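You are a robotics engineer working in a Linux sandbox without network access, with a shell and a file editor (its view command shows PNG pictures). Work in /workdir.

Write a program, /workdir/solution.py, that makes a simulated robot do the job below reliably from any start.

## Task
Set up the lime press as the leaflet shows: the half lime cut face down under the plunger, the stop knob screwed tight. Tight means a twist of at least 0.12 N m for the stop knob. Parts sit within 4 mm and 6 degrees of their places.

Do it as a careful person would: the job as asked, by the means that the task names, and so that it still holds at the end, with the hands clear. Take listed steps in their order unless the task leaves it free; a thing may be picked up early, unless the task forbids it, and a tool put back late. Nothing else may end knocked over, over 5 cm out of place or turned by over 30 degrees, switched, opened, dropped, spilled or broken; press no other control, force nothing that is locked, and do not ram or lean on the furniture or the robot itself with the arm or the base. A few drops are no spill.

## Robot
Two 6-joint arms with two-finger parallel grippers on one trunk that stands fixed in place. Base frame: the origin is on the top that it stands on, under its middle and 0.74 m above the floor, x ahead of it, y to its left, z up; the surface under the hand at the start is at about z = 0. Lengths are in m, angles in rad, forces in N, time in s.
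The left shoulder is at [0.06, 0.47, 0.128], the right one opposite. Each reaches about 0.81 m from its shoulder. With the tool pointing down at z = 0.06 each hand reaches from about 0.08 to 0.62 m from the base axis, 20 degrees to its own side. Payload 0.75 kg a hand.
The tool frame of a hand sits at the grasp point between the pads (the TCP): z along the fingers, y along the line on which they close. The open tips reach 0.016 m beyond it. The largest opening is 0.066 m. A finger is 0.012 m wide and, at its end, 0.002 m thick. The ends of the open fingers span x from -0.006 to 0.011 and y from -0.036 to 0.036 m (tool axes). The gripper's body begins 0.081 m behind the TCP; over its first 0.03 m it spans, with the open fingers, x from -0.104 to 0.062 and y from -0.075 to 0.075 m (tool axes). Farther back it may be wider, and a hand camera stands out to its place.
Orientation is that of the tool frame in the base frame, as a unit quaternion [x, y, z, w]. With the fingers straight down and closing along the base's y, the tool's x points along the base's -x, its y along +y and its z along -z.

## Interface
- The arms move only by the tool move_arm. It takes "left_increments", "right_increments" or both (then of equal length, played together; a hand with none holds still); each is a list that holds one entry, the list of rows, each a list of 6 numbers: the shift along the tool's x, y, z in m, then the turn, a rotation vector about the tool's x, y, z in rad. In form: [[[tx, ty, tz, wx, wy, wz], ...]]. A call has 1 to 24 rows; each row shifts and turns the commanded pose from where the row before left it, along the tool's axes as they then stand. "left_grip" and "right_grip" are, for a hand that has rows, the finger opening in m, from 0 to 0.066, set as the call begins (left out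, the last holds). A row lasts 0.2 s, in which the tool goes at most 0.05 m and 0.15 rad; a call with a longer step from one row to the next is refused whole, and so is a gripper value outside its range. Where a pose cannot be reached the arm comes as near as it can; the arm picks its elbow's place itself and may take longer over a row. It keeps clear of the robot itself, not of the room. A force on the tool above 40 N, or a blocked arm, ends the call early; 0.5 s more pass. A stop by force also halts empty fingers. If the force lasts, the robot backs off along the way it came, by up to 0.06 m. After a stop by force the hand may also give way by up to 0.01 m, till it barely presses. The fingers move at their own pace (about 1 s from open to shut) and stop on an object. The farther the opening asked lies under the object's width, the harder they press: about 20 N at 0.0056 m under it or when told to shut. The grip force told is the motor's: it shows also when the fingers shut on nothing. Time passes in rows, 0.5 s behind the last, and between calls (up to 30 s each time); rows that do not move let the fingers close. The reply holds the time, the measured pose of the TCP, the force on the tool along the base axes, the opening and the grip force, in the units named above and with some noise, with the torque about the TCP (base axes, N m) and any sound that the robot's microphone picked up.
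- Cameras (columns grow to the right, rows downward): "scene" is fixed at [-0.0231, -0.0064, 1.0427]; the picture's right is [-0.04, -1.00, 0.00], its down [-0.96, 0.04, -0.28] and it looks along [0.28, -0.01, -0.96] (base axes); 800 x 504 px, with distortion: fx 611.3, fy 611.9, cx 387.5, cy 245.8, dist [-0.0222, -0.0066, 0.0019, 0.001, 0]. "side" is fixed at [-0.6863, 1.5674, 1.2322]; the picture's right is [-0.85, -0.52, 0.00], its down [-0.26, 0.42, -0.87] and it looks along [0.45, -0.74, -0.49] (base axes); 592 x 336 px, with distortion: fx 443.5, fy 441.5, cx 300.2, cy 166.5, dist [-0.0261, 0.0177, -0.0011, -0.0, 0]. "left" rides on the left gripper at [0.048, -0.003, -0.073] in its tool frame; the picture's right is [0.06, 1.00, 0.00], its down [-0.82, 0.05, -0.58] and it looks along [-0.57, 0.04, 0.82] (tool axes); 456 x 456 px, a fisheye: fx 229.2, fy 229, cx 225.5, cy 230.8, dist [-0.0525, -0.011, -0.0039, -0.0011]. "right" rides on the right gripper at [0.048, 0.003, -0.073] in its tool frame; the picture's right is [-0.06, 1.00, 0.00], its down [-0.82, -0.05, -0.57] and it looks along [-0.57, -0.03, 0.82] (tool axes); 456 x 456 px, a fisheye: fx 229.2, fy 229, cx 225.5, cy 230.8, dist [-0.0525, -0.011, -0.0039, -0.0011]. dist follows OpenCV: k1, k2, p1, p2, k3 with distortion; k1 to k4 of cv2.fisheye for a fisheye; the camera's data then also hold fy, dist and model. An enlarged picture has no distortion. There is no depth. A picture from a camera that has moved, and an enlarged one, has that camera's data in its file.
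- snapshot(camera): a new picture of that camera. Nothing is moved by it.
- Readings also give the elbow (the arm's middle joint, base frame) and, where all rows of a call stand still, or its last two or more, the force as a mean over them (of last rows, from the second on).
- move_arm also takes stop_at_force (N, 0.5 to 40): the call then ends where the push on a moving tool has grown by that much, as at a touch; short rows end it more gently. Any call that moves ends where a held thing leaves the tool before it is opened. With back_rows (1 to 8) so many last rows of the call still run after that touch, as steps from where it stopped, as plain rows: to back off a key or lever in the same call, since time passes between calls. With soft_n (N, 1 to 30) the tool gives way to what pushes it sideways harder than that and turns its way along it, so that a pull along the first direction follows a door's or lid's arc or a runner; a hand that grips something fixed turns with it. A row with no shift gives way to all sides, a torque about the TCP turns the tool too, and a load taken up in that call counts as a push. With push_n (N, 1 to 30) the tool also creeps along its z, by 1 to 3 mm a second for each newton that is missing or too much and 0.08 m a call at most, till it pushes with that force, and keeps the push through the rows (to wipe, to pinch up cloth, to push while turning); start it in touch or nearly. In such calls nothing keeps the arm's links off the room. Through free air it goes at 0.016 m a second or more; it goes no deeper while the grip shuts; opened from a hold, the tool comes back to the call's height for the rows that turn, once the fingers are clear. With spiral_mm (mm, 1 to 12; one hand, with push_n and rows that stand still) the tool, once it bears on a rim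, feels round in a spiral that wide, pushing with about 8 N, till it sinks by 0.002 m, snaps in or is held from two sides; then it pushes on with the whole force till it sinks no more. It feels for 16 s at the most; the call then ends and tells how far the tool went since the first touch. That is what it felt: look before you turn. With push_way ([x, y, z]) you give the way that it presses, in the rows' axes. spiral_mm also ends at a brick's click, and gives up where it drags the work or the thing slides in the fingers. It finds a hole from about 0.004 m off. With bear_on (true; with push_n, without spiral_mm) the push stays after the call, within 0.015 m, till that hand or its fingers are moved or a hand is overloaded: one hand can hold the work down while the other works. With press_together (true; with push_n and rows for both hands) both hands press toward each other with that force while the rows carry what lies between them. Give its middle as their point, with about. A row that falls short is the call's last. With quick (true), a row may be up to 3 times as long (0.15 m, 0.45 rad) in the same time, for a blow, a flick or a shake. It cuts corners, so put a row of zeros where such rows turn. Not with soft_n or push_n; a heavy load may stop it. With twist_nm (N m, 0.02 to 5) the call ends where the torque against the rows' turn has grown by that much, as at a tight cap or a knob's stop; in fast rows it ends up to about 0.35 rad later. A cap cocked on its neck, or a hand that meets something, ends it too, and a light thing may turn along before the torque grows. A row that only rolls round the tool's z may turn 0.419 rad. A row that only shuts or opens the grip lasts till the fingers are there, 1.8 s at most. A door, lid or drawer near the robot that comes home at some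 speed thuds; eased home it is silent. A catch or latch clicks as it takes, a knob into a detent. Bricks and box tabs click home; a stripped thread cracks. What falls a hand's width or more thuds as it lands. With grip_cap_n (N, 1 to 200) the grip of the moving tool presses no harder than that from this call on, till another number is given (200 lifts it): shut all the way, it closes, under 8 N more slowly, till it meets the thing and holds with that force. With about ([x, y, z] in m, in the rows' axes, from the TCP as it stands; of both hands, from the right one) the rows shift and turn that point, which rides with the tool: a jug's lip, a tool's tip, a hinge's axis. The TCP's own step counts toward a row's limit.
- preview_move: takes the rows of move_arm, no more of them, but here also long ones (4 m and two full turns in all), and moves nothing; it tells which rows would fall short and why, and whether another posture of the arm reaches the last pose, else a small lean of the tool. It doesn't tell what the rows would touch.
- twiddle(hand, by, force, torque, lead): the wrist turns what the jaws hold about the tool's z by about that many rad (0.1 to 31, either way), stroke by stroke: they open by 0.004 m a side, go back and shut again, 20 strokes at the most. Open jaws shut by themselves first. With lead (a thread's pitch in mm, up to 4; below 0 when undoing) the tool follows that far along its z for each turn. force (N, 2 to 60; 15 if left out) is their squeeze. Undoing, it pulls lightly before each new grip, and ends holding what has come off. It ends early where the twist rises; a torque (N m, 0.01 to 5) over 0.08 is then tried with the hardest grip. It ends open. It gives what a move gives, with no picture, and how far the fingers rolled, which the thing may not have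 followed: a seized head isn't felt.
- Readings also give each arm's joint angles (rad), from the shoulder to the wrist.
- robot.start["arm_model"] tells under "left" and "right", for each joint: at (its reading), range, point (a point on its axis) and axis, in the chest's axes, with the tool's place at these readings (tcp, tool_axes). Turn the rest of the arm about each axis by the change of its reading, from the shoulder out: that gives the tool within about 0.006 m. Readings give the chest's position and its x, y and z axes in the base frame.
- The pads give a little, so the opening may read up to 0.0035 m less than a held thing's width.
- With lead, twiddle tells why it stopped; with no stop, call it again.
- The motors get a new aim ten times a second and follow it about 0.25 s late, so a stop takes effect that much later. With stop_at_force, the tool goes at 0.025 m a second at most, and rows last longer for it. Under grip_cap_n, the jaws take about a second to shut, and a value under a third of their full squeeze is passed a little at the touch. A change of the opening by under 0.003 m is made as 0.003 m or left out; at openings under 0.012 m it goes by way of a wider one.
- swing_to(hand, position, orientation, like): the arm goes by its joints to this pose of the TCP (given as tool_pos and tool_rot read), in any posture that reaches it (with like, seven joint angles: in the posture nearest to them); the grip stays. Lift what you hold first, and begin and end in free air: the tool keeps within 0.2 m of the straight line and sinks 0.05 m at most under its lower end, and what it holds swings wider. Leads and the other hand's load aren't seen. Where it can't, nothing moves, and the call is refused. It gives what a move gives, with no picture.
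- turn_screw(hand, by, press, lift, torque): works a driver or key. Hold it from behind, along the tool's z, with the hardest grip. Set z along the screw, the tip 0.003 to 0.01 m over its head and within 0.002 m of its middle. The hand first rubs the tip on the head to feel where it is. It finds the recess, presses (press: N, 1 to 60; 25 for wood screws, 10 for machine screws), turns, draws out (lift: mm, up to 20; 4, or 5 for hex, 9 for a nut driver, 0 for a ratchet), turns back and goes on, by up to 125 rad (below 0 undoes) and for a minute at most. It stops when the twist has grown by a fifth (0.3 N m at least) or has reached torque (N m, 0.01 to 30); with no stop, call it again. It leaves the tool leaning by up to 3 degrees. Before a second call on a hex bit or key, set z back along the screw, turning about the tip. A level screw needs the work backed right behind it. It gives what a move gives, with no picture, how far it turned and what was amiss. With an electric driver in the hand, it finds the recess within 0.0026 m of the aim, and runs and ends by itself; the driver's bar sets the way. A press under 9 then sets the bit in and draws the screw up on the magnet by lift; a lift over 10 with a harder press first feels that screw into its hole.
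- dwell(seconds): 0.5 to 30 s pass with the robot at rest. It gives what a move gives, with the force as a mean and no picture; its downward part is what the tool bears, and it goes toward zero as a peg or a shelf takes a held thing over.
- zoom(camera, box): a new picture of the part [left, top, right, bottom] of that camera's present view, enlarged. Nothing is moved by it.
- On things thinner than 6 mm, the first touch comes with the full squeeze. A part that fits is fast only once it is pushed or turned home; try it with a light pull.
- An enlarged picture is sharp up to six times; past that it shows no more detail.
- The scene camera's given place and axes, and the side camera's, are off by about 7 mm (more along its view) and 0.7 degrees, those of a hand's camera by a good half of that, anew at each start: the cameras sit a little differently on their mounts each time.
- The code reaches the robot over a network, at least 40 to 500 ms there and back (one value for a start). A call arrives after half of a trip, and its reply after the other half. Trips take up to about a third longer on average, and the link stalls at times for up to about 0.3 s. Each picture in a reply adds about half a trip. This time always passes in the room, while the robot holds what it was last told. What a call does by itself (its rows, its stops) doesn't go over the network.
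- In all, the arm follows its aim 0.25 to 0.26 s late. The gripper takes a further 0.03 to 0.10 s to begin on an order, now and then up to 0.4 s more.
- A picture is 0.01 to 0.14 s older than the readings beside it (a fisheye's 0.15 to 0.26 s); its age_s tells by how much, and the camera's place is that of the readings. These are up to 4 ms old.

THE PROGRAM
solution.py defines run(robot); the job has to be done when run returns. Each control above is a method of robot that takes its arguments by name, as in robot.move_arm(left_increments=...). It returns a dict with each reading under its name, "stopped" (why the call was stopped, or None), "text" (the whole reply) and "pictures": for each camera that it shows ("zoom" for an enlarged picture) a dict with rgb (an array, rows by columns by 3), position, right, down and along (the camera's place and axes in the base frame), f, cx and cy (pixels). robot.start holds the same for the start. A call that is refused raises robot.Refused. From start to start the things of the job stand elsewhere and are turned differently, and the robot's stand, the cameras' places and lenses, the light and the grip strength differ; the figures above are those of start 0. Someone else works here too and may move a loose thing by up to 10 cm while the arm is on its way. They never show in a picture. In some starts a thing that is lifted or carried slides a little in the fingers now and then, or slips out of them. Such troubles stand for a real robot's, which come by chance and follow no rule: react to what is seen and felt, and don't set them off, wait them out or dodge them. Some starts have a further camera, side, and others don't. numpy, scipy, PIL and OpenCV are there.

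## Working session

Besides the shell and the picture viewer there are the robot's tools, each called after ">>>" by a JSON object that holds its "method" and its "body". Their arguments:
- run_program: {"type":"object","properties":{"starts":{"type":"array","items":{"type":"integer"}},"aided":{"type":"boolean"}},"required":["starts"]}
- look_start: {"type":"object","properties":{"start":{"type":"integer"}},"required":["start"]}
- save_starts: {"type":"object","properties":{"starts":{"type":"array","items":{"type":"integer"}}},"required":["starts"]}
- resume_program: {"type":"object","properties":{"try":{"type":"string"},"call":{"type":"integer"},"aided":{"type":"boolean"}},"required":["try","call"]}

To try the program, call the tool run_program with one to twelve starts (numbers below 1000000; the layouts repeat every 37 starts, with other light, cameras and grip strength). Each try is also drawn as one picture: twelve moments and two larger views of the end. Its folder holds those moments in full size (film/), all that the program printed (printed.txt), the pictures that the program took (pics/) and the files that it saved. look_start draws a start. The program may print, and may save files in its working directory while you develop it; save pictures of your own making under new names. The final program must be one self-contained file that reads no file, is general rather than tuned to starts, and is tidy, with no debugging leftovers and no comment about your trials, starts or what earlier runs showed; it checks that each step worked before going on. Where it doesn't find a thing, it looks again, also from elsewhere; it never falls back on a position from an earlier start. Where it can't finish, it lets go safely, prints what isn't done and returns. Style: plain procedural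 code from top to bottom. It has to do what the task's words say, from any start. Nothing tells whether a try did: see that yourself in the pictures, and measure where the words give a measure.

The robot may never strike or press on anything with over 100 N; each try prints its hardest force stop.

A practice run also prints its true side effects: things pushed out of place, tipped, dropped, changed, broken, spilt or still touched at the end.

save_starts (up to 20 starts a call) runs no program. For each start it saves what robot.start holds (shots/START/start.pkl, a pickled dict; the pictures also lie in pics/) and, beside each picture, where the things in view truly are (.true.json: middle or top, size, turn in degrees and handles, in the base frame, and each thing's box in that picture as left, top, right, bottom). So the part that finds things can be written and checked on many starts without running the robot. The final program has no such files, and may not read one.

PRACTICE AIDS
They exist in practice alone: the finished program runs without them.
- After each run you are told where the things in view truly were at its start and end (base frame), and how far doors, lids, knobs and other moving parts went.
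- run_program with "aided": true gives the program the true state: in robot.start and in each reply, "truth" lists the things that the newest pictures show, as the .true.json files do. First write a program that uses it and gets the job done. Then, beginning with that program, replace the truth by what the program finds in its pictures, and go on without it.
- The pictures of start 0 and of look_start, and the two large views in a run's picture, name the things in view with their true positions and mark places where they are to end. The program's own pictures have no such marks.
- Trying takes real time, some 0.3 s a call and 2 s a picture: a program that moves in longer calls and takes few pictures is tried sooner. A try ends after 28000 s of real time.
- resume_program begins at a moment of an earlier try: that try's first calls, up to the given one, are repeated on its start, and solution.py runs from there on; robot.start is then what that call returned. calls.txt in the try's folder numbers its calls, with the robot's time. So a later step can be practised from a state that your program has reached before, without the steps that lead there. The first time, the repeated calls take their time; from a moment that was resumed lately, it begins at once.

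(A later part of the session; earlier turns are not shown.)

```bash
cd /workdir/dev && cp clean_v1.py ../solution.py; ls -d ../runs/*313; ./L 046 170 330 | cut -c1-150 | head -50; grep calibrate ../runs/046*/debug.txt
```

```text
../runs/045_start313
../runs/046_start313
 172.7 c68 settle True miss [0.2 -0.2 1.3] [-0.1 0.2 -0.2] at [173.7 68.5 106.9] F [4.0, 17.1, 2.4] 
 172.7 #40 c69 fit collar share 0.77 n 383 step [0. -0. 0.] [0.1 0.1 -0. ] | vs truth [5. 3.2 0.2] tilt 0.2/0.0
 172.7 c69 look_at_held True tip in part [-0.5 0.3 8.7] tilt 0.6 roll 0.5 
 172.7 #41 c69 fit base share 0.77 n 344 step [0.1 -0.1 0.2] [0.1 -0.1 0.1] | vs truth [5.6 3.2 -0.3] tilt 0.1/0.0
 172.7 #42 c69 fit glass share 0.84 n 38 step [0.1 0. -0.1] [-0. -0.1 -0. ] | vs truth [4.9 3.8 -0.7] tilt 0.5/0.0
 172.7 c69 bring collar (4s)
 175.6 c70 lower True miss [-0.7 1. -1.2] at [174.6 67.3 95.3] 
 177.3 c71 set_fingers 66.0 -> 65.9 F 0.1 
 179.9 c72 let_go 
 179.9 #43 c73 fit base share 0.82 n 371 step [0. -0. 0.4] [0.1 -0. 0. ] | vs truth [5.7 3.2 -0.1] tilt 0.1/0.0
 179.9 #44 c73 fit collar share 0.75 n 327 step [0.8 -0.7 0.1] [-0.5 -0.2 0. ] | vs truth [4.9 3.3 -0.5] tilt 0.5/0.0
 179.9 c73 see_in_place collar True 
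 179.9 c73 is_seated collar True miss [0.8 -0.7 0. ] tilt 0.5 
 179.9 c73 set_in_place collar True (10s)
 179.9 CHECKPOINT strainer 73
 179.9 c73 is_seated strainer False miss [-32.3 -338.3 -75.2] tilt 0.0 
 182.4 c74 set_fingers 78.0 -> 65.9 F 0.1 
 182.4 c74 best_grip strainer cost 2.76 tilt 5 az -156 
 184.6 c75 anchor 
 196.4 STOPPED move_arm stopped in row 15 (right hand): the arm was blocked (upper arm on something outside)
 200.1 c78 travel False miss [-8. -4.5 6.4] [0.3 0.8 2.8] at [150.6 -265.7 118.6] F [3.1, 0.2, -3.9] 
 200.1 c78 pick strainer False 
 200.1 c78 set_in_place strainer False 
 201.1 c79 anchor 
 216.1 c82 travel True miss [0.4 0. 0.1] [0.1 -0. 0.1] at [299.6 -430. 379.9] F [0.0, -0.3, -5.3] 
 217.1 c83 anchor 
 217.1 #45 c84 fit scene base share 0.82 n 258 step [0.8 1.2 0. ] [0. -0. -0.2] | vs truth [6.5 4.5 -0.5] tilt 0.0/0.0
 217.1 #46 c84 fit scene board share 0.91 n 124 step [-0.3 -1.3 -0.2] [-0. 0. -0.2] | vs truth [9.4 3.1 -0.2] tilt 0.0/0.0
 226.1 c86 travel True miss [1.3 -2.6 4. ] [0.5 -0.3 -0.1] at [181.9 6.3 236.4] F [-3.1, -10.5, -4.4] 
 226.1 #47 c87 fit base share 0.80 n 293 step [-0.2 -0.9 -0.2] [0. -0.1 -0. ] | vs truth [6.2 3.7 -0.7] tilt 0.1/0.0
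 226.1 #48 c87 fit collar share 0.85 n 168 step [0.5 -0.9 -0.1] [0.3 -0.6 0. ] | vs truth [5.1 3.5 -0.7] tilt 0.6/0.0
 226.1 c87 see_in_place collar True 
 226.1 c87 is_seated collar True miss [0.5 -0.8 -0.2] tilt 0.6 
 226.1 #49 c88 fit base share 0.79 n 294 step [-0. -0.4 -0.1] [-0. -0. 0.] | vs truth [6.1 3.3 -0.7] tilt 0.0/0.0
 234.9 c90 travel True miss [2.5 -1.2 0.4] [-0.2 0.1 0.2] at [297.5 -428.8 379.6] F [5.1, 0.8, 5.7] 
 235.9 c91 anchor 
 235.9 #50 c93 fit scene strainer share 0.78 n 496 step [-0.3 0.3 1.1] [0.2 0.2 -0.1] | vs truth [6.3 2.9 6.8] tilt 0.5/0.0
 235.9 c93 make_out strainer True tilt 1 / 0 
 235.9 c93 find True (4s)
 250.6 c95 travel True miss [-0.1 0.5 -0.5] [0.1 0.6 -0.3] at [188. -323.6 122.2] F [5.6, 1.4, 1.2] 
 250.6 #51 c96 fit base share 0.00 n 11 step [0. 0. 0.] [0. 0. 0.] | vs truth [6.2 3.3 -0.5] tilt 0.0/0.0
 250.6 #52 c97 fit strainer share 0.85 n 501 step [0. -0. 0.] [-0. -0. 0.] | vs truth [12.9 3.2 2.7] tilt 0.6/0.0
 250.6 c97 make_out strainer True tilt 1 / 0 
 250.6 c97 study strainer True tilt 1 / 0 (4s)
 250.6 c97 relocate strainer (8s)
 250.6 c97 take_stock (11s)
 250.6 CHECKPOINT strainer2 97
 250.6 c97 is_seated strainer False miss [-29.3 -335.7 -74.9] tilt 0.1 
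 255.8 c98 set_fingers 78.0 -> 65.9 F 0.1 
 255.8 c98 best_grip strainer cost 2.75 tilt 5 az -156 
  54.8 c24 calibrate right True offsets [ 1.3  0.6 -1.4 -0.9 -3.1  1.8] (5s)
```

```bash
cd /workdir/dev; wc -l p*.py; cat p07_room.py; cat p02_arm.py
```

```text
   80 p01_geom.py
   56 p02_arm.py
  310 p03_fit.py
   46 p04_shapes.py
  111 p05_belief.py
  102 p06_move.py
   88 p07_room.py
  279 p08_see.py
  107 p09_travel.py
   57 p10_survey.py
  335 p11_handle.py
  127 p12_knob.py
   38 p13_run.py
   31 plan0.py
   51 plan1.py
   13 pt.py
    8 pt2.py
 1839 total


# ---------------------------------------------------------------- keeping clear

# Upright solids in mm: x of the middle, half lengths in x and y, a radius round these, and the height.
BODIES = {
    "base": [(0, 87.5, 57.5, 0, 16.5), (0, 0, 0, 32.2, 23.7), (-65.2, 0, 0, 5, 180), (65.2, 0, 0, 5, 183)],
    "board": [(0, 130, 110, 0, 10)],
    "glass": [(0, 0, 0, 26, 60)],
    "collar": [(0, 0, 0, 29, 22)],
    "strainer": [(0, 0, 0, 29, 18)],
    "lime": [(0, 0, 0, 22.5, 25.5)],
    "bar": [(0, 65, 0, 12, 29.4), (0, 0, 0, 20, 64)],
    "knob": [(0, 0, 0, 14, 28)],
}
TABLE = (pose_of((0, 0, -0.1)), (0, 2000, 2000, 0, 100))
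ROBOT = [(np.eye(4), body) for body in ((0, 0, 0, 62, 66), (0, 0, 0, 36, 120), (-15, 0, 0, 20, 1200))] + [
    (pose_of(at * [1, 1, 0]), body) for at in SHOULDER.values() for body in ((0, 18, 18, 98, 94), (0, 0, 0, 75, 180))]


def tapered(near, far, spacing=9):
    """Points on the faces of a box between two rectangles, each given as z, x from, x to, y from, y to in mm."""
    ends = np.array([near, far], float)
    sizes = np.abs([ends[:, 2] - ends[:, 1], ends[:, 4] - ends[:, 3], ends[::-1, 0] - ends[:, 0]]).max(axis=1)
    grid = np.stack(np.meshgrid(*[np.linspace(0, 1, int(size / spacing) + 2) for size in sizes]), -1).reshape(-1, 3)
    u, v, w = grid[((grid == 0) | (grid == 1)).any(axis=1)].T
    z, x0, x1, y0, y1 = (ends[0] + w[:, None] * (ends[1] - ends[0])).T
    return np.c_[x0 + u * (x1 - x0), y0 + v * (y1 - y0), z] * MM


FINGER_SKIN = np.concatenate([tapered((16, -6, 9, 0, 2.5), (-4, -13, 14, 1, 9), 5),
                              tapered((-4, -13, 13, 1, 9), (-45, -27, 28, 4, 23)),
                              tapered((-45, -28, 29, 0, 23), (-81, -21, 21, 0, 23), 12)])
HAND_SKIN = np.concatenate([tapered((-79, -21, 21, -75, 75), (-106, -34, 34, -75, 75)),
                            tapered((-68, 42, 62, -10, 10), (-93, 20, 64, -10, 10)),
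                            tapered((-92, -108, -30, -23, 23), (-147, -108, -30, -23, 23), 12),
                            tapered((-100, -35, 35, -35, 35), (-135, -35, 35, -35, 35), 12),
                            tapered((-135, -45, 45, -45, 45), (-235, -45, 45, -45, 45), 14)])


def solids(leaving_out=(), also=()):
    """The known things and the room, as rows for distances()."""
    held = [arm["held"][0] for arm in arms.values() if arm["held"]]
    things = [(belief[name], body) for name in BODIES for body in BODIES[name]
              if name in belief and name not in leaving_out and name not in held]
    things += [TABLE] + ROBOT + now["room"] + list(also)
    frames = [inverse(pose @ pose_of(np.array([body[0], 0, body[4] / 2]) * MM))[:3] for pose, body in things]
    return np.array(frames, np.float32), (np.array([body[1:] for _, body in things]) * MM).astype(np.float32)


def distances(things, points):
    """From each solid to each point."""
    frames, sizes = things
    x, y, z = np.abs(frames[:, :, :3] @ points.T.astype(np.float32) + frames[:, :, 3:]).transpose(1, 0, 2)
    x, y, z = x - sizes[:, :1], y - sizes[:, 1:2], z - sizes[:, 3:] / 2
    out = np.sqrt(np.maximum(x, 0)**2 + np.maximum(y, 0)**2) + np.minimum(np.maximum(x, y), 0) - sizes[:, 2:3]
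    return np.sqrt(np.maximum(out, 0)**2 + np.maximum(z, 0)**2) + np.minimum(np.maximum(out, z), 0)


def skin_of(name):
    """Points round the solids of a thing, in its own frame."""
    ways = np.array([(np.cos(a), np.sin(a)) for a in np.arange(0.5, 16) * np.pi / 8])
    return np.array([(x + half_x * reach * np.sign(u) + radius * u, half_y * np.sign(v) + radius * v, z)
                     for x, half_x, half_y, radius, top in BODIES[name] for u, v in ways
                     for z in np.linspace(0, top, 3) for reach in ((0.4, 0.7, 1) if half_x else (1,))]) * MM


def hand_skin(width, held=None):
    return np.concatenate([HAND_SKIN] + at_fingers(FINGER_SKIN, width)
                          + ([carry(held[1], skin_of(held[0]))] if held else []))


def clearances(hand, q, skin, things):
    """The room between the arm and each solid, beyond an allowance that grows away from the fingertips."""
    elbow, wrist, _, _ = links_at(hand, q + belief[hand])
    points = np.concatenate([carry(true_tool(hand, q), skin), np.linspace(wrist, elbow, 10)])
    allowance = np.r_[0.04 * np.linalg.norm(skin - 15 * MM * UP, axis=1), np.full(10, 50 * MM)]
    return (distances(things, points) - allowance).min(axis=1)


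def awkwardness(hand, tools, skin, things):
    """About 1 for each solid or joint limit that leaves no room at one of these poses; far more for a collision."""
    postures = [joints_for(hand, tool) for tool in tools]
    limits = np.min([joint_room(q) for q in postures], axis=0)
    if limits.min() < 0:
        return 1e6
    room = np.min([clearances(hand, q, skin, things) for q in postures], axis=0)
    return np.exp(-limits / 0.08).sum() + np.exp(-room / (4 * MM)).sum() + 0.3 * np.exp(-room / (15 * MM)).sum()


# ---------------------------------------------------------------- the arms' geometry

SHOULDER = {"left": np.array([0.06, 0.47, 0.128]), "right": np.array([0.06, -0.47, 0.128])}
READ_SIGNS = {"left": np.array([-1, 1, 1, -1, 1, -1]), "right": np.ones(6)}
UPPER_ARM = np.array([0.0595, 0, 0.3])
FOREARM = 0.3
HAND_LENGTH = 0.1998
STRETCH = 0.6005
JOINT_LOW = np.array([-2.0, -1.6, 0.55, -2.6, 0.3, -2.95])
JOINT_HIGH = np.array([2.0, 1.15, 2.75, 2.6, 2.15, 2.95])


def links_at(hand, q):
    """The elbow, the wrist, the six joint axes and the tool's pose."""
    upper = rot_z(q[0]) @ rot_y(q[1])
    fore = upper @ rot_y(q[2])
    rolled = fore @ rot_z(q[3])
    rot = rolled @ rot_y(q[4]) @ rot_z(q[5])
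    elbow = SHOULDER[hand] + upper @ UPPER_ARM
    wrist = elbow + FOREARM * fore[:, 2]
    axes = np.array([UP, upper[:, 1], upper[:, 1], fore[:, 2], rolled[:, 1], rot[:, 2]])
    return elbow, wrist, axes, pose_of(wrist + HAND_LENGTH * rot[:, 2], rot)


def tool_at(hand, q):
    return links_at(hand, q)[3]


def jacobian(hand, q):
    elbow, wrist, axes, tool = links_at(hand, q)
    pivots = np.array([SHOULDER[hand], SHOULDER[hand], elbow, wrist, wrist, wrist])
    return np.c_[np.cross(axes, tool[:3, 3] - pivots), axes].T


def joints_at(hand, tool):
    """The joint angles for a tool pose, elbow up; out of reach, those of the nearly stretched arm."""
    span = tool[:3, 3] - HAND_LENGTH * tool[:3, 2] - SHOULDER[hand]
    upper, bend = np.linalg.norm(UPPER_ARM), np.arctan2(UPPER_ARM[0], UPPER_ARM[2])
    far = min(np.linalg.norm(span), STRETCH)
    at_shoulder = np.arccos(np.clip((upper**2 + far**2 - FOREARM**2) / (2 * upper * far), -1, 1))
    at_elbow = np.arccos(np.clip((upper**2 + FOREARM**2 - far**2) / (2 * upper * FOREARM), -1, 1))
    swing, lean, fold = heading(span), angle_between(span, UP) - at_shoulder - bend, np.pi - at_elbow + bend
    rest = (rot_z(swing) @ rot_y(lean + fold)).T @ tool[:3, :3]
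    return np.array([swing, lean, fold, heading(rest[:, 2]), np.arccos(np.clip(rest[2, 2], -1, 1)),
                     np.arctan2(rest[2, 1], -rest[2, 0])])


def joint_room(q):
    return np.minimum(q - JOINT_LOW, JOINT_HIGH - q)


def pointing(azimuth, tilt):
    """The tool's axes with the fingers leaning from straight down toward the azimuth, the camera under them."""
    return rot_z(azimuth) @ rot_y(np.pi - tilt)
```

```bash
cd /workdir/dev; cat p11_handle.py; cat p09_travel.py
```

```text
# ---------------------------------------------------------------- taking and setting down

STACK = ["base", "glass", "collar", "strainer", "lime", "bar", "knob"]
# The height of the fingertips on each part and its width there in mm, and the squeeze in N.
GRIPS = {"glass": (44, 51.6, 10), "collar": (9.5, 58, 10), "strainer": (10, 58, 10), "lime": (4.5, 45, 4.5),
         "bar": (45, 39.6, 18), "knob": (11, 28, 16)}
# How high each part sits over the underside of the one below, and how deep it goes into or over it, in mm.
SEATS = {"glass": (17.5, 8), "collar": (53, 7), "strainer": (14.8, 7), "lime": (13.2, 5), "bar": (25.5, 60),
         "knob": (53.3, 13)}
# To turn a tumbled part over: the height at which it is gripped and how far from the TCP in mm, and the lean in
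# degrees from which it rights itself.
TURNING = {"glass": (40, 4, 20), "collar": (11, 13, 68), "strainer": (9, 13, 70), "lime": (2, 7, 59),
           "bar": (51, 8, 16), "knob": (20, 10, 12)}
AZIMUTHS = np.arange(0, 360, 6) * DEG
HOVER = 35 * MM
THREAD_START = 178.3 * MM


def grip_on(name, azimuth, tilt):
    """The tool's pose in a part's frame, with the part's axis through the pads; through their ends if it is upright."""
    rot = pointing(azimuth, tilt)
    height, pad = GRIPS[name][0], (7 * np.sin(tilt), 0, 15)
    if is_tumbled(name):
        height, pad = TURNING[name][0], (0, 0, TURNING[name][1])
    return pose_of((height * UP - rot @ pad) * MM, rot)


def lifted(tool, rise):
    """The tool's pose raised in the plane between the fingers."""
    return shifted(tool, rise * unit(UP - tool[2, 1] * tool[:3, 1]))


def seat_of(name):
    """Where a part of the stack belongs: on the one below it, and toward the press's axis so that no drift adds up."""
    below = belief[STACK[STACK.index(name) - 1]]
    point = carry(below, SEATS[name][0] * MM * UP)
    point[:2] += (1 if name == "bar" else 0.55) * (belief["base"][:2, 3] - point[:2])
    if name == "knob":
        point = carry(belief["base"], (POST_X, 0, THREAD_START))
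    return pose_of(point, belief["base"][:3, :3])


def costs_round(hand, pose, grip, rise, skin, things, step=1):
    """The awkwardness of a grip on a part at this pose, and above it, for each turn about the part's axis."""
    here, costs = joints(hand), []
    for turn in AZIMUTHS[::step]:
        tool = pose @ pose_of(rot=rot_z(turn)) @ grip
        costs.append(awkwardness(hand, [tool, lifted(tool, rise)], skin, things)
                     + 0.05 * np.linalg.norm(joints_for(hand, tool) - here))
    return np.array(costs)


def free_spots(name):
    """A few level places on the board or beside it where a part has room."""
    points, size = GRID[::5, ::5].reshape(-1, 2), np.abs(skin_of(name)[:, :2]).max() + 12 * MM
    others = [(belief[other], body) for other in BODIES if other in belief and other not in (name, "board")
              for body in BODIES[other]]
    room = np.min([footprint(pose, body, points) for pose, body in others + ROBOT + now["room"]], axis=0) - size
    edge = footprint(belief["board"], BODIES["board"][0], points)
    merit = np.minimum(room, 0.07) - 0.4 * np.linalg.norm(points - belief["board"][:2, 3], axis=1)
    merit[(room < 0) | (np.abs(edge) < size) | (edge > 0.15) | (points[:, 0] < 0.12)] = -np.inf
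    found = []
    while len(found) < 5 and merit.max() > -np.inf:
        found.append(points[np.argmax(merit)])
        merit[np.linalg.norm(points - found[-1], axis=1) < 0.07] = -np.inf
    return [ground_under(point) for point in found]


def best_rest(hand, name, grip, places):
    """The cost and the tool's pose for leaving a part so that it stands upright, or else so that it lies ready for
    another turn. The part may have to fall the last bit, where the hand's body would touch the table first."""
    skin, things, steady = hand_skin(min(GRIPS[name][1] + 9, 66) * MM), solids([name]), TURNING[name][2]
    choices = [(1e6, None)]
    for lean, cost in ((0, 0), (steady / 2, 1), (steady, 2), (180 if name == "lime" else 90, 25)):
        for sign in (1, -1) if lean % 180 else (1,):
            tool = resting(name, np.zeros(3), rot_of(sign * lean * DEG * grip[:3, 1])) @ grip
            fall = max(0, 10 * MM - carry(tool, HAND_SKIN)[:, 2].min())
            for place in places if fall < 30 * MM else ():
                for turn in AZIMUTHS[::3]:
                    goal = pose_of(place + fall * UP, rot_z(turn)) @ tool
                    choices.append((awkwardness(hand, [goal, shifted(goal, HOVER * UP)], skin, things)
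                                    + cost + fall / (2.5 * MM), goal))
    return min(choices, key=lambda choice: choice[0])


def best_grip(hand, name):
    """The cost and the grip that suit best both where the part lies and where it is to go."""
    skin, choices = hand_skin(min(GRIPS[name][1] + 20, 66) * MM), [(1e6, None)]
    around, around_seat, places = solids(), solids([name]), free_spots(name)
    for tilt in (np.arange(-165, 166, 5) if is_tumbled(name) else np.arange(0, 46, 5)) * DEG:
        grip = grip_on(name, 0, tilt)
        costs = costs_round(hand, belief[name], grip, HOVER, skin, around)
        if not is_tumbled(name):
            there = costs_round(hand, seat_of(name), grip, (SEATS[name][1] + 16) * MM, skin, around_seat)
            costs += np.minimum(there, np.roll(there, len(there) // 2)) if name == "bar" else there.min()
            costs += 0.6 * (tilt - 28 * DEG)**2
        elif costs.min() < 8:
            costs += best_rest(hand, name, grip, places)[0]
        else:
            continue
        choices.append((costs.min(), grip_on(name, AZIMUTHS[np.argmin(costs)], tilt)))
    return min(choices, key=lambda choice: choice[0])


def holding(hand):
    return abs(opening(hand) / MM - GRIPS[arms[hand]["held"][0]][1] + 1.5) < 4.5


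def let_go(hand):
    """Opens the fingers and draws the hand up. Where a rim keeps them from opening, it tries a little higher."""
    name, held = arms[hand]["held"]
    width, lost = min(GRIPS[name][1] + 9, 66) * MM, not holding(hand)
    for _ in range(3):
        set_fingers(hand, width)
        if opening(hand) > width - 2.5 * MM:
            break
        set_fingers(hand, 0, GRIPS[name][2])
        glide(hand, shifted(true_tool(hand), 3 * MM * UP), 1.5 * MM)
    believe(name, true_tool(hand) @ held, doubt_of(2.5 * MM, 4 * DEG))
    if lost:
        del belief[name]
    arms[hand]["held"] = None
    glide(hand, lifted(true_tool(hand), HOVER), 5 * MM)


def lower(hand, goal, gap_left):
    """Lowers the held part till it hangs just over its seat, and no farther than lets the fingers open."""
    skin, things = hand_skin(opening(hand) + 6 * MM), solids()

    def is_tight(tool):
        return clearances(hand, joints_for(hand, tool), skin, things).min() < 2 * MM

    while gap_left < 8 * MM and is_tight(shifted(goal, gap_left * UP)):
        gap_left += 0.5 * MM
    goal = shifted(goal, gap_left * UP)
    glide(hand, goal, 2.5 * MM, touching=True)
    short = true_tool(hand)[2, 3] - goal[2, 3]
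    if short > 1.5 * MM:
        glide(hand, shifted(goal, -min(short, 5 * MM) * UP), 2.5 * MM, touching=True)
    for _ in range(3):
        if true_tool(hand)[2, 3] < goal[2, 3] - 0.8 * MM and is_tight(true_tool(hand)):
            glide(hand, shifted(goal, 1 * MM * UP), 1.5 * MM)
    return holding(hand)


def put_down(hand):
    """Empties the hand: what it still holds is left on a free spot, as nearly upright as can be."""
    for _ in range(3):
        name, held = arms[hand]["held"]
        goal = best_rest(hand, name, inverse(held), free_spots(name))[1] if holding(hand) else None
        if goal is not None and travel(hand, shifted(goal, HOVER * UP)):
            check_hold(hand)
            if np.linalg.norm(gap(held, arms[hand]["held"][1]) * [1, 1, 1, 0.03, 0.03, 0.03]) < 4 * MM:
                lower(hand, goal, 0.5 * MM)
                break
    let_go(hand)


def pick(hand, name):
    """Takes up a part in a way that lets it be set in its place, or be turned upright if it has tumbled."""
    _, width, force = GRIPS[name]
    set_fingers(hand, (width + 20) * MM)
    for rise, play, lean in ((0.09, 5 * MM, 5 * DEG), (HOVER, 2 * MM, 0.5 * DEG)):
        cost, grip = best_grip(hand, name)
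        if cost > (60 if rise == HOVER else 1e5):
            return False
        above = [lifted(belief[name] @ grip, r) for r in np.linspace(rise, HOVER, 4)]
        if not travel(hand, next((tool for tool in above if joint_room(joints_for(hand, tool)).min() >= 0), above[-1])):
            return False
        loosen("board", doubt_of((1 * MM, 1 * MM, 0), (0, 0, 0.3 * DEG)))
        loosen(name, doubt_of((play, play, 0.2 * play), lean))
        view = take(hand)
        look(view, "board")
        if not look(view, name, 20):
            return False
        if width < 50:
            look(close_up(view, middle_of(name, belief[name]), 0.04), name)
        rest_on_top(name)
    goal = belief[name] @ grip
    settle(hand, lifted(goal, HOVER), 2 * MM, 2)
    if not (glide(hand, lifted(goal, 11 * MM), 5 * MM) and glide(hand, goal, 3 * MM) and settle(hand, goal, 1.4 * MM)):
        return False
    above = lifted(true_tool(hand), HOVER)
    held = inverse(true_tool(hand)) @ belief[name]
    set_fingers(hand, 0, force)
    held[1, 3] -= carry(held, GRIPS[name][0] * MM * UP)[1]
    arms[hand]["held"] = name, held
    if not holding(hand):
        let_go(hand)
        return False
    if glide(hand, above, 5 * MM) and check_hold(hand):
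        return True
    put_down(hand)
    return False


def check_hold(hand, guides=()):
    """Measures the held part and the things it is to be set on. Gives those of them all that it saw."""
    name, view = arms[hand]["held"][0], take(hand)
    if not (holding(hand) and look_at_held(view, hand)):
        return []
    seen = [guide for guide in guides if look(view, guide, 12)]
    if name in ("lime", "knob"):
        near = close_up(view, carry(belief[name], 5 * MM * UP), 0.033)
        look_at_held(near, hand)
        if "strainer" in seen and name == "lime":
            look(near, "strainer")
    return [name] + seen


def bring(hand, name):
    """Brings the held part over its seat, checking both by eye. Gives the tool's pose for the part in its seat."""
    depth, guides, looks = SEATS[name][1] * MM, ["base"] + now["placed"][-2:], 0
    skin, step = hand_skin(min(GRIPS[name][1] + 9, 66) * MM), len(AZIMUTHS) // 2 if name == "bar" else 1
    for _ in range(8):
        grip = inverse(arms[hand]["held"][1])
        turn = heading(true_tool(hand)[:3, 1]) - heading((seat_of(name) @ grip)[:3, 1])
        goal = seat_of(name) @ pose_of(rot=rot_z(np.pi * round(turn / np.pi) if name == "bar" else turn)) @ grip
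        above = shifted(goal, (depth + 7 * MM) * UP)
        if looks > 1 and is_near(hand, above, (0.3 + 0.7 * looks) * MM):
            return goal
        if is_near(hand, above, 14 * MM) and in_reach(hand, above):
            settle(hand, above, 1.2 * MM, 2)
        else:
            costs = costs_round(hand, seat_of(name), grip, depth + 12 * MM, skin, solids(), step)
            goal = seat_of(name) @ pose_of(rot=rot_z(AZIMUTHS[::step][np.argmin(costs)])) @ grip
            if costs.min() > 200 or not travel(hand, shifted(goal, (depth + 16 * MM) * UP)):
                return None
        seen = check_hold(hand, guides)
        if not seen:
            return None
        looks += len(seen) > 1
    return None


def start_on_thread(hand, goal):
    """Presses the held knob over the post's tip, feeling round for it if need be. Tells whether it went on."""
    low = shifted(goal, -4 * MM * UP)
    glide(hand, shifted(goal, 7 * MM * UP), 2.5 * MM)
    glide(hand, low, 1.5 * MM, touching=True)
    for radius in (0, 1.5 * MM, 2.5 * MM, 3.5 * MM):
        if radius:
            ring = [shifted(low, radius * rot_z(a)[:, 0]) for a in np.arange(20) * np.pi / 10] + [low]
            follow(hand, [joints_for(hand, pose) for pose in ring], touching=True)
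        if true_tool(hand)[2, 3] < goal[2, 3] + 2.4 * MM:
            break
    return bool(check_hold(hand, ["base", "bar"])) and abs(belief["knob"][2, 3] - seat_of("knob")[2, 3]) < 2.6 * MM


def see_in_place(hand, name, play=1 * MM):
    """Looks for a part where it belongs, and tells whether it is thereabouts."""
    view = take(hand)
    follow_base(view, play)
    seat = seat_of(name)
    if name == "knob":
        believe(name, shifted(seat, -3 * MM * UP), doubt_of((1 * MM, 1 * MM, 3 * MM), 0.5 * DEG))
        view = close_up(view, carry(seat, 12 * MM * UP), 0.035)
    else:
        facing = heading(belief[name][:3, 0]) if name in belief else heading(seat[:3, 0])
        believe(name, pose_of(seat[:3, 3], rot_z(facing)), doubt_of(3 * MM, 4 * DEG))
    tie(name, np.diag([1, 1, 1, 0, 0, 0]) @ np.eye(len(spread))[block("base")])
    return look(view, name, 20)


def is_seated(name):
    miss = belief[name][:3, 3] - seat_of(name)[:3, 3]
    high_enough = miss[2] > (-9 if name == "knob" else -2.5) * MM
    return (np.linalg.norm(miss[:2]) < 3.6 * MM and miss[2] < 2.5 * MM and high_enough
            and angle_between(belief[name][:3, 2], UP) < (8 if name == "lime" else 5) * DEG)


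def set_in_place(name):
    """Puts one part in its place with the right hand, and looks whether it sits there. A part that has tumbled is
    only turned and put down again."""
    tumbled = is_tumbled(name)
    if not pick("right", name):
        return False
    goal = None if tumbled else bring("right", name)
    fall = (3.5 if name == "lime" else 1.2) * MM
    if goal is None or not (start_on_thread("right", goal) if name == "knob" else lower("right", goal, fall)):
        put_down("right")
        return False
    let_go("right")
    return see_in_place("right", name) and is_seated(name)


def study(name, spot):
    """Looks closely, from one side and if need be from the other, how a part lies on a spot."""
    for side in (0.9, -0.9):
        travel("right", lookout("right", spot[:3, 3] + 0.02 * UP, 0.2, side))
        view = take("right")
        follow_base(view, 1 * MM)
        near = close_up(view, spot[:3, 3] + 0.02 * UP, 0.8 * np.abs(skin_of(name)).max() + 0.025)
        if make_out(near, name, spot) and lowest_point(name, belief[name])[2] > spot[2, 3] - 8 * MM:
            return True
    belief.pop(name, None)
    return False


def relocate(name):
    """Looks for a part on the table, then on the press, then on the table again from nearer by."""
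    for attempts in (1, 0, 5):
        if not attempts:
            if study(name, seat_of(name)):
                return
            continue
        park("right")
        if find([name], attempts, fallen=True):
            pose = belief[name]
            if study(name, pose_of(ground_under(middle_of(name, pose)), rot_z(heading(pose[:3, 0])))):
                rest_on_top(name)
                return


def take_stock():
    """After a setback: sees where the base now is, whether the last part placed still sits, and where the next is."""
    park("right")
    view = take("scene")
    if not follow_base(view, 25 * MM, 60):
        follow_base(view, 40 * MM, 200)
    loosen("board", doubt_of((10 * MM, 10 * MM, 0), (0, 0, 3 * DEG)))
    look(view, "board", 20)
    top = belief[STACK[len(now["placed"])]][:3, 3]
    for side in (0.4, -0.4):
        travel("right", lookout("right", np.r_[top[:2], max(top[2], 0.1)], 0.24, side))
        if all(see_in_place("right", name, 4 * MM) and is_seated(name) for name in now["placed"][-1:]):
            break
    else:
        belief.pop(now["placed"].pop())
        return
    follow_base(take("right"), 4 * MM)
    for name in STACK[len(now["placed"]) + 1:][:1]:
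        relocate(name)


# ---------------------------------------------------------------- getting about

LOOSE_THINGS = (np.eye(4), (0, 2000, 2000, 0, 65))
RISES = [rise * UP for rise in (0.02, 0.06, 0.11, 0.17)]
ASIDES = [rot_z(a) @ shift for a in np.arange(8) * np.pi / 4 for shift in ((0.06, 0, 0.005), (0.12, 0, 0.05))]


def anchor(hand):
    """Gives the arm its present pose outright, so that later rows start from a known command."""
    q = joints(hand) + np.mean(friction_band(hand, joints(hand)), axis=0)
    tool = tool_at(hand, q)
    try:
        now["reading"] = now["robot"].swing_to(
            hand=hand, position=tool[:3, 3].tolist(), orientation=Rotation.from_matrix(tool[:3, :3]).as_quat().tolist(),
            like=np.insert(q * READ_SIGNS[hand], 2, 0).tolist())
        arms[hand].update(command=q, trim=np.zeros(6), adrift=False)
    except now["robot"].Refused:
        pass


def toil(hand, path, skin, things, least, budget=np.inf):
    """How long and how narrow a path is. The last solid only counts as narrow; the others must leave the least room."""
    total = 0.0
    for q in path:
        room = clearances(hand, q, skin, things)
        total += 1 + 10 * np.exp(-max(room.min(), 0) / (8 * MM))
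        if total > budget or np.any((room < least)[:-1]):
            return np.inf
    return total


def ways_out(hand, tool, skin, things, wander):
    """Short ways from a pose, as joint readings with their toil: up, then aside, then so many in any direction."""
    first = joints_for(hand, tool)
    ways, dice = [(0.0, [first])], np.random.default_rng(0)

    def extend(cost, path, leg, margin):
        if joint_room(np.array(leg)).min() > min(0, joint_room(first).min() - 0.02):
            least = np.minimum(clearances(hand, path[-1], skin, things) - 1.5 * MM, margin)
            cost += 2 + toil(hand, leg, skin, things, least)
            ways.extend([(cost, path + leg + leg[-1:])] if cost < np.inf else [])

    for shifts, margin in ((RISES, 2 * MM), (ASIDES, 8 * MM)):
        for cost, path in list(ways):
            start = true_tool(hand, path[-1])
            for shift in shifts:
                extend(cost, path, straight(hand, start, shifted(start, shift), 12 * MM), margin)
    for _ in range(wander):
        cost, path = ways[dice.integers(len(ways))]
        extend(cost, path, steps_between(hand, path[-1], path[-1] + dice.normal(0, 0.2, 6), 12 * MM), 10 * MM)
    return ways


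def route(hand, goal, wander):
    """Joint readings that lead to the goal: out of this place, across, and in again. An empty hand keeps high."""
    held = arms[hand]["held"]
    skin, things = hand_skin(opening(hand), held), solids(also=[TABLE if held else LOOSE_THINGS])
    outs, backs = (ways_out(hand, end, skin, things, wander) for end in (true_tool(hand), goal))
    pairs = [(out_cost + back_cost, 0.3 * np.linalg.norm(out[-1] - back[-1]) / (18 * MM), out, back)
             for out_cost, out in outs for back_cost, back in backs]
    pairs.sort(key=lambda pair: pair[0] + pair[1])
    lowest, best = np.inf, None
    for count, (cost, length, out, back) in enumerate(pairs[:200] + pairs[200::len(pairs) // 400 + 1]):
        if cost + length > lowest or best and count > 120:
            break
        across = steps_between(hand, out[-1], back[-1], 18 * MM)
        cost += toil(hand, across, skin, things, min(3 * len(across) - 3, 12) * MM, lowest - cost)
        if cost < lowest:
            lowest, best = cost, out[1:] + across + back[::-1][1:]
    return best


def travel(hand, goal):
    """Goes to a pose by a clear way, if there is one. Tells whether it got there."""
    if arms[hand]["adrift"] or np.abs(arms[hand]["trim"]).max() > 0.018:
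        anchor(hand)
    path = route(hand, goal, 0) or route(hand, goal, 500)
    return path is not None and follow(hand, path)


def park(hand):
    """Takes the hand to its own side, where it hides nothing."""
    side = np.sign(SHOULDER[hand][1])
    goal = pose_of((0.3, 0.43 * side, 0.38), pointing(-15 * DEG * side, 12 * DEG))
    if "base" in belief:
        travel(hand, goal) or travel(hand, goal)
    else:
        tool = true_tool(hand)
        glide(hand, shifted(tool, max(0.29 - tool[2, 3], 0.01) * UP), 20 * MM)
        glide(hand, goal, 25 * MM)
    anchor(hand)


def lookout(hand, point, distance, side):
    """A comfortable pose from which the hand's camera sees a point from this far, and from so far to one side."""
    skin, things = hand_skin(opening(hand), arms[hand]["held"]), solids()
    choices = []
    for turn in np.arange(-120, 121, 15) * DEG:
        for tilt in np.array([-15, 0, 15, 30]) * DEG:
            rot = pointing(heading(point - SHOULDER[hand]) + turn, tilt)
            sight = rot @ unit(np.array([-0.3, 0, 0.95]))
            tool = pose_of(point - distance * sight - rot @ arms[hand]["mount"][:3, 3], rot)
            cost = awkwardness(hand, [tool, shifted(tool, -0.02 * UP)], skin, things)
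            choices.append((cost + 0.6 * abs(turn - side) + abs(tilt - 30 * DEG * abs(side)), tool))
    return min(choices, key=lambda choice: choice[0])[1]
```

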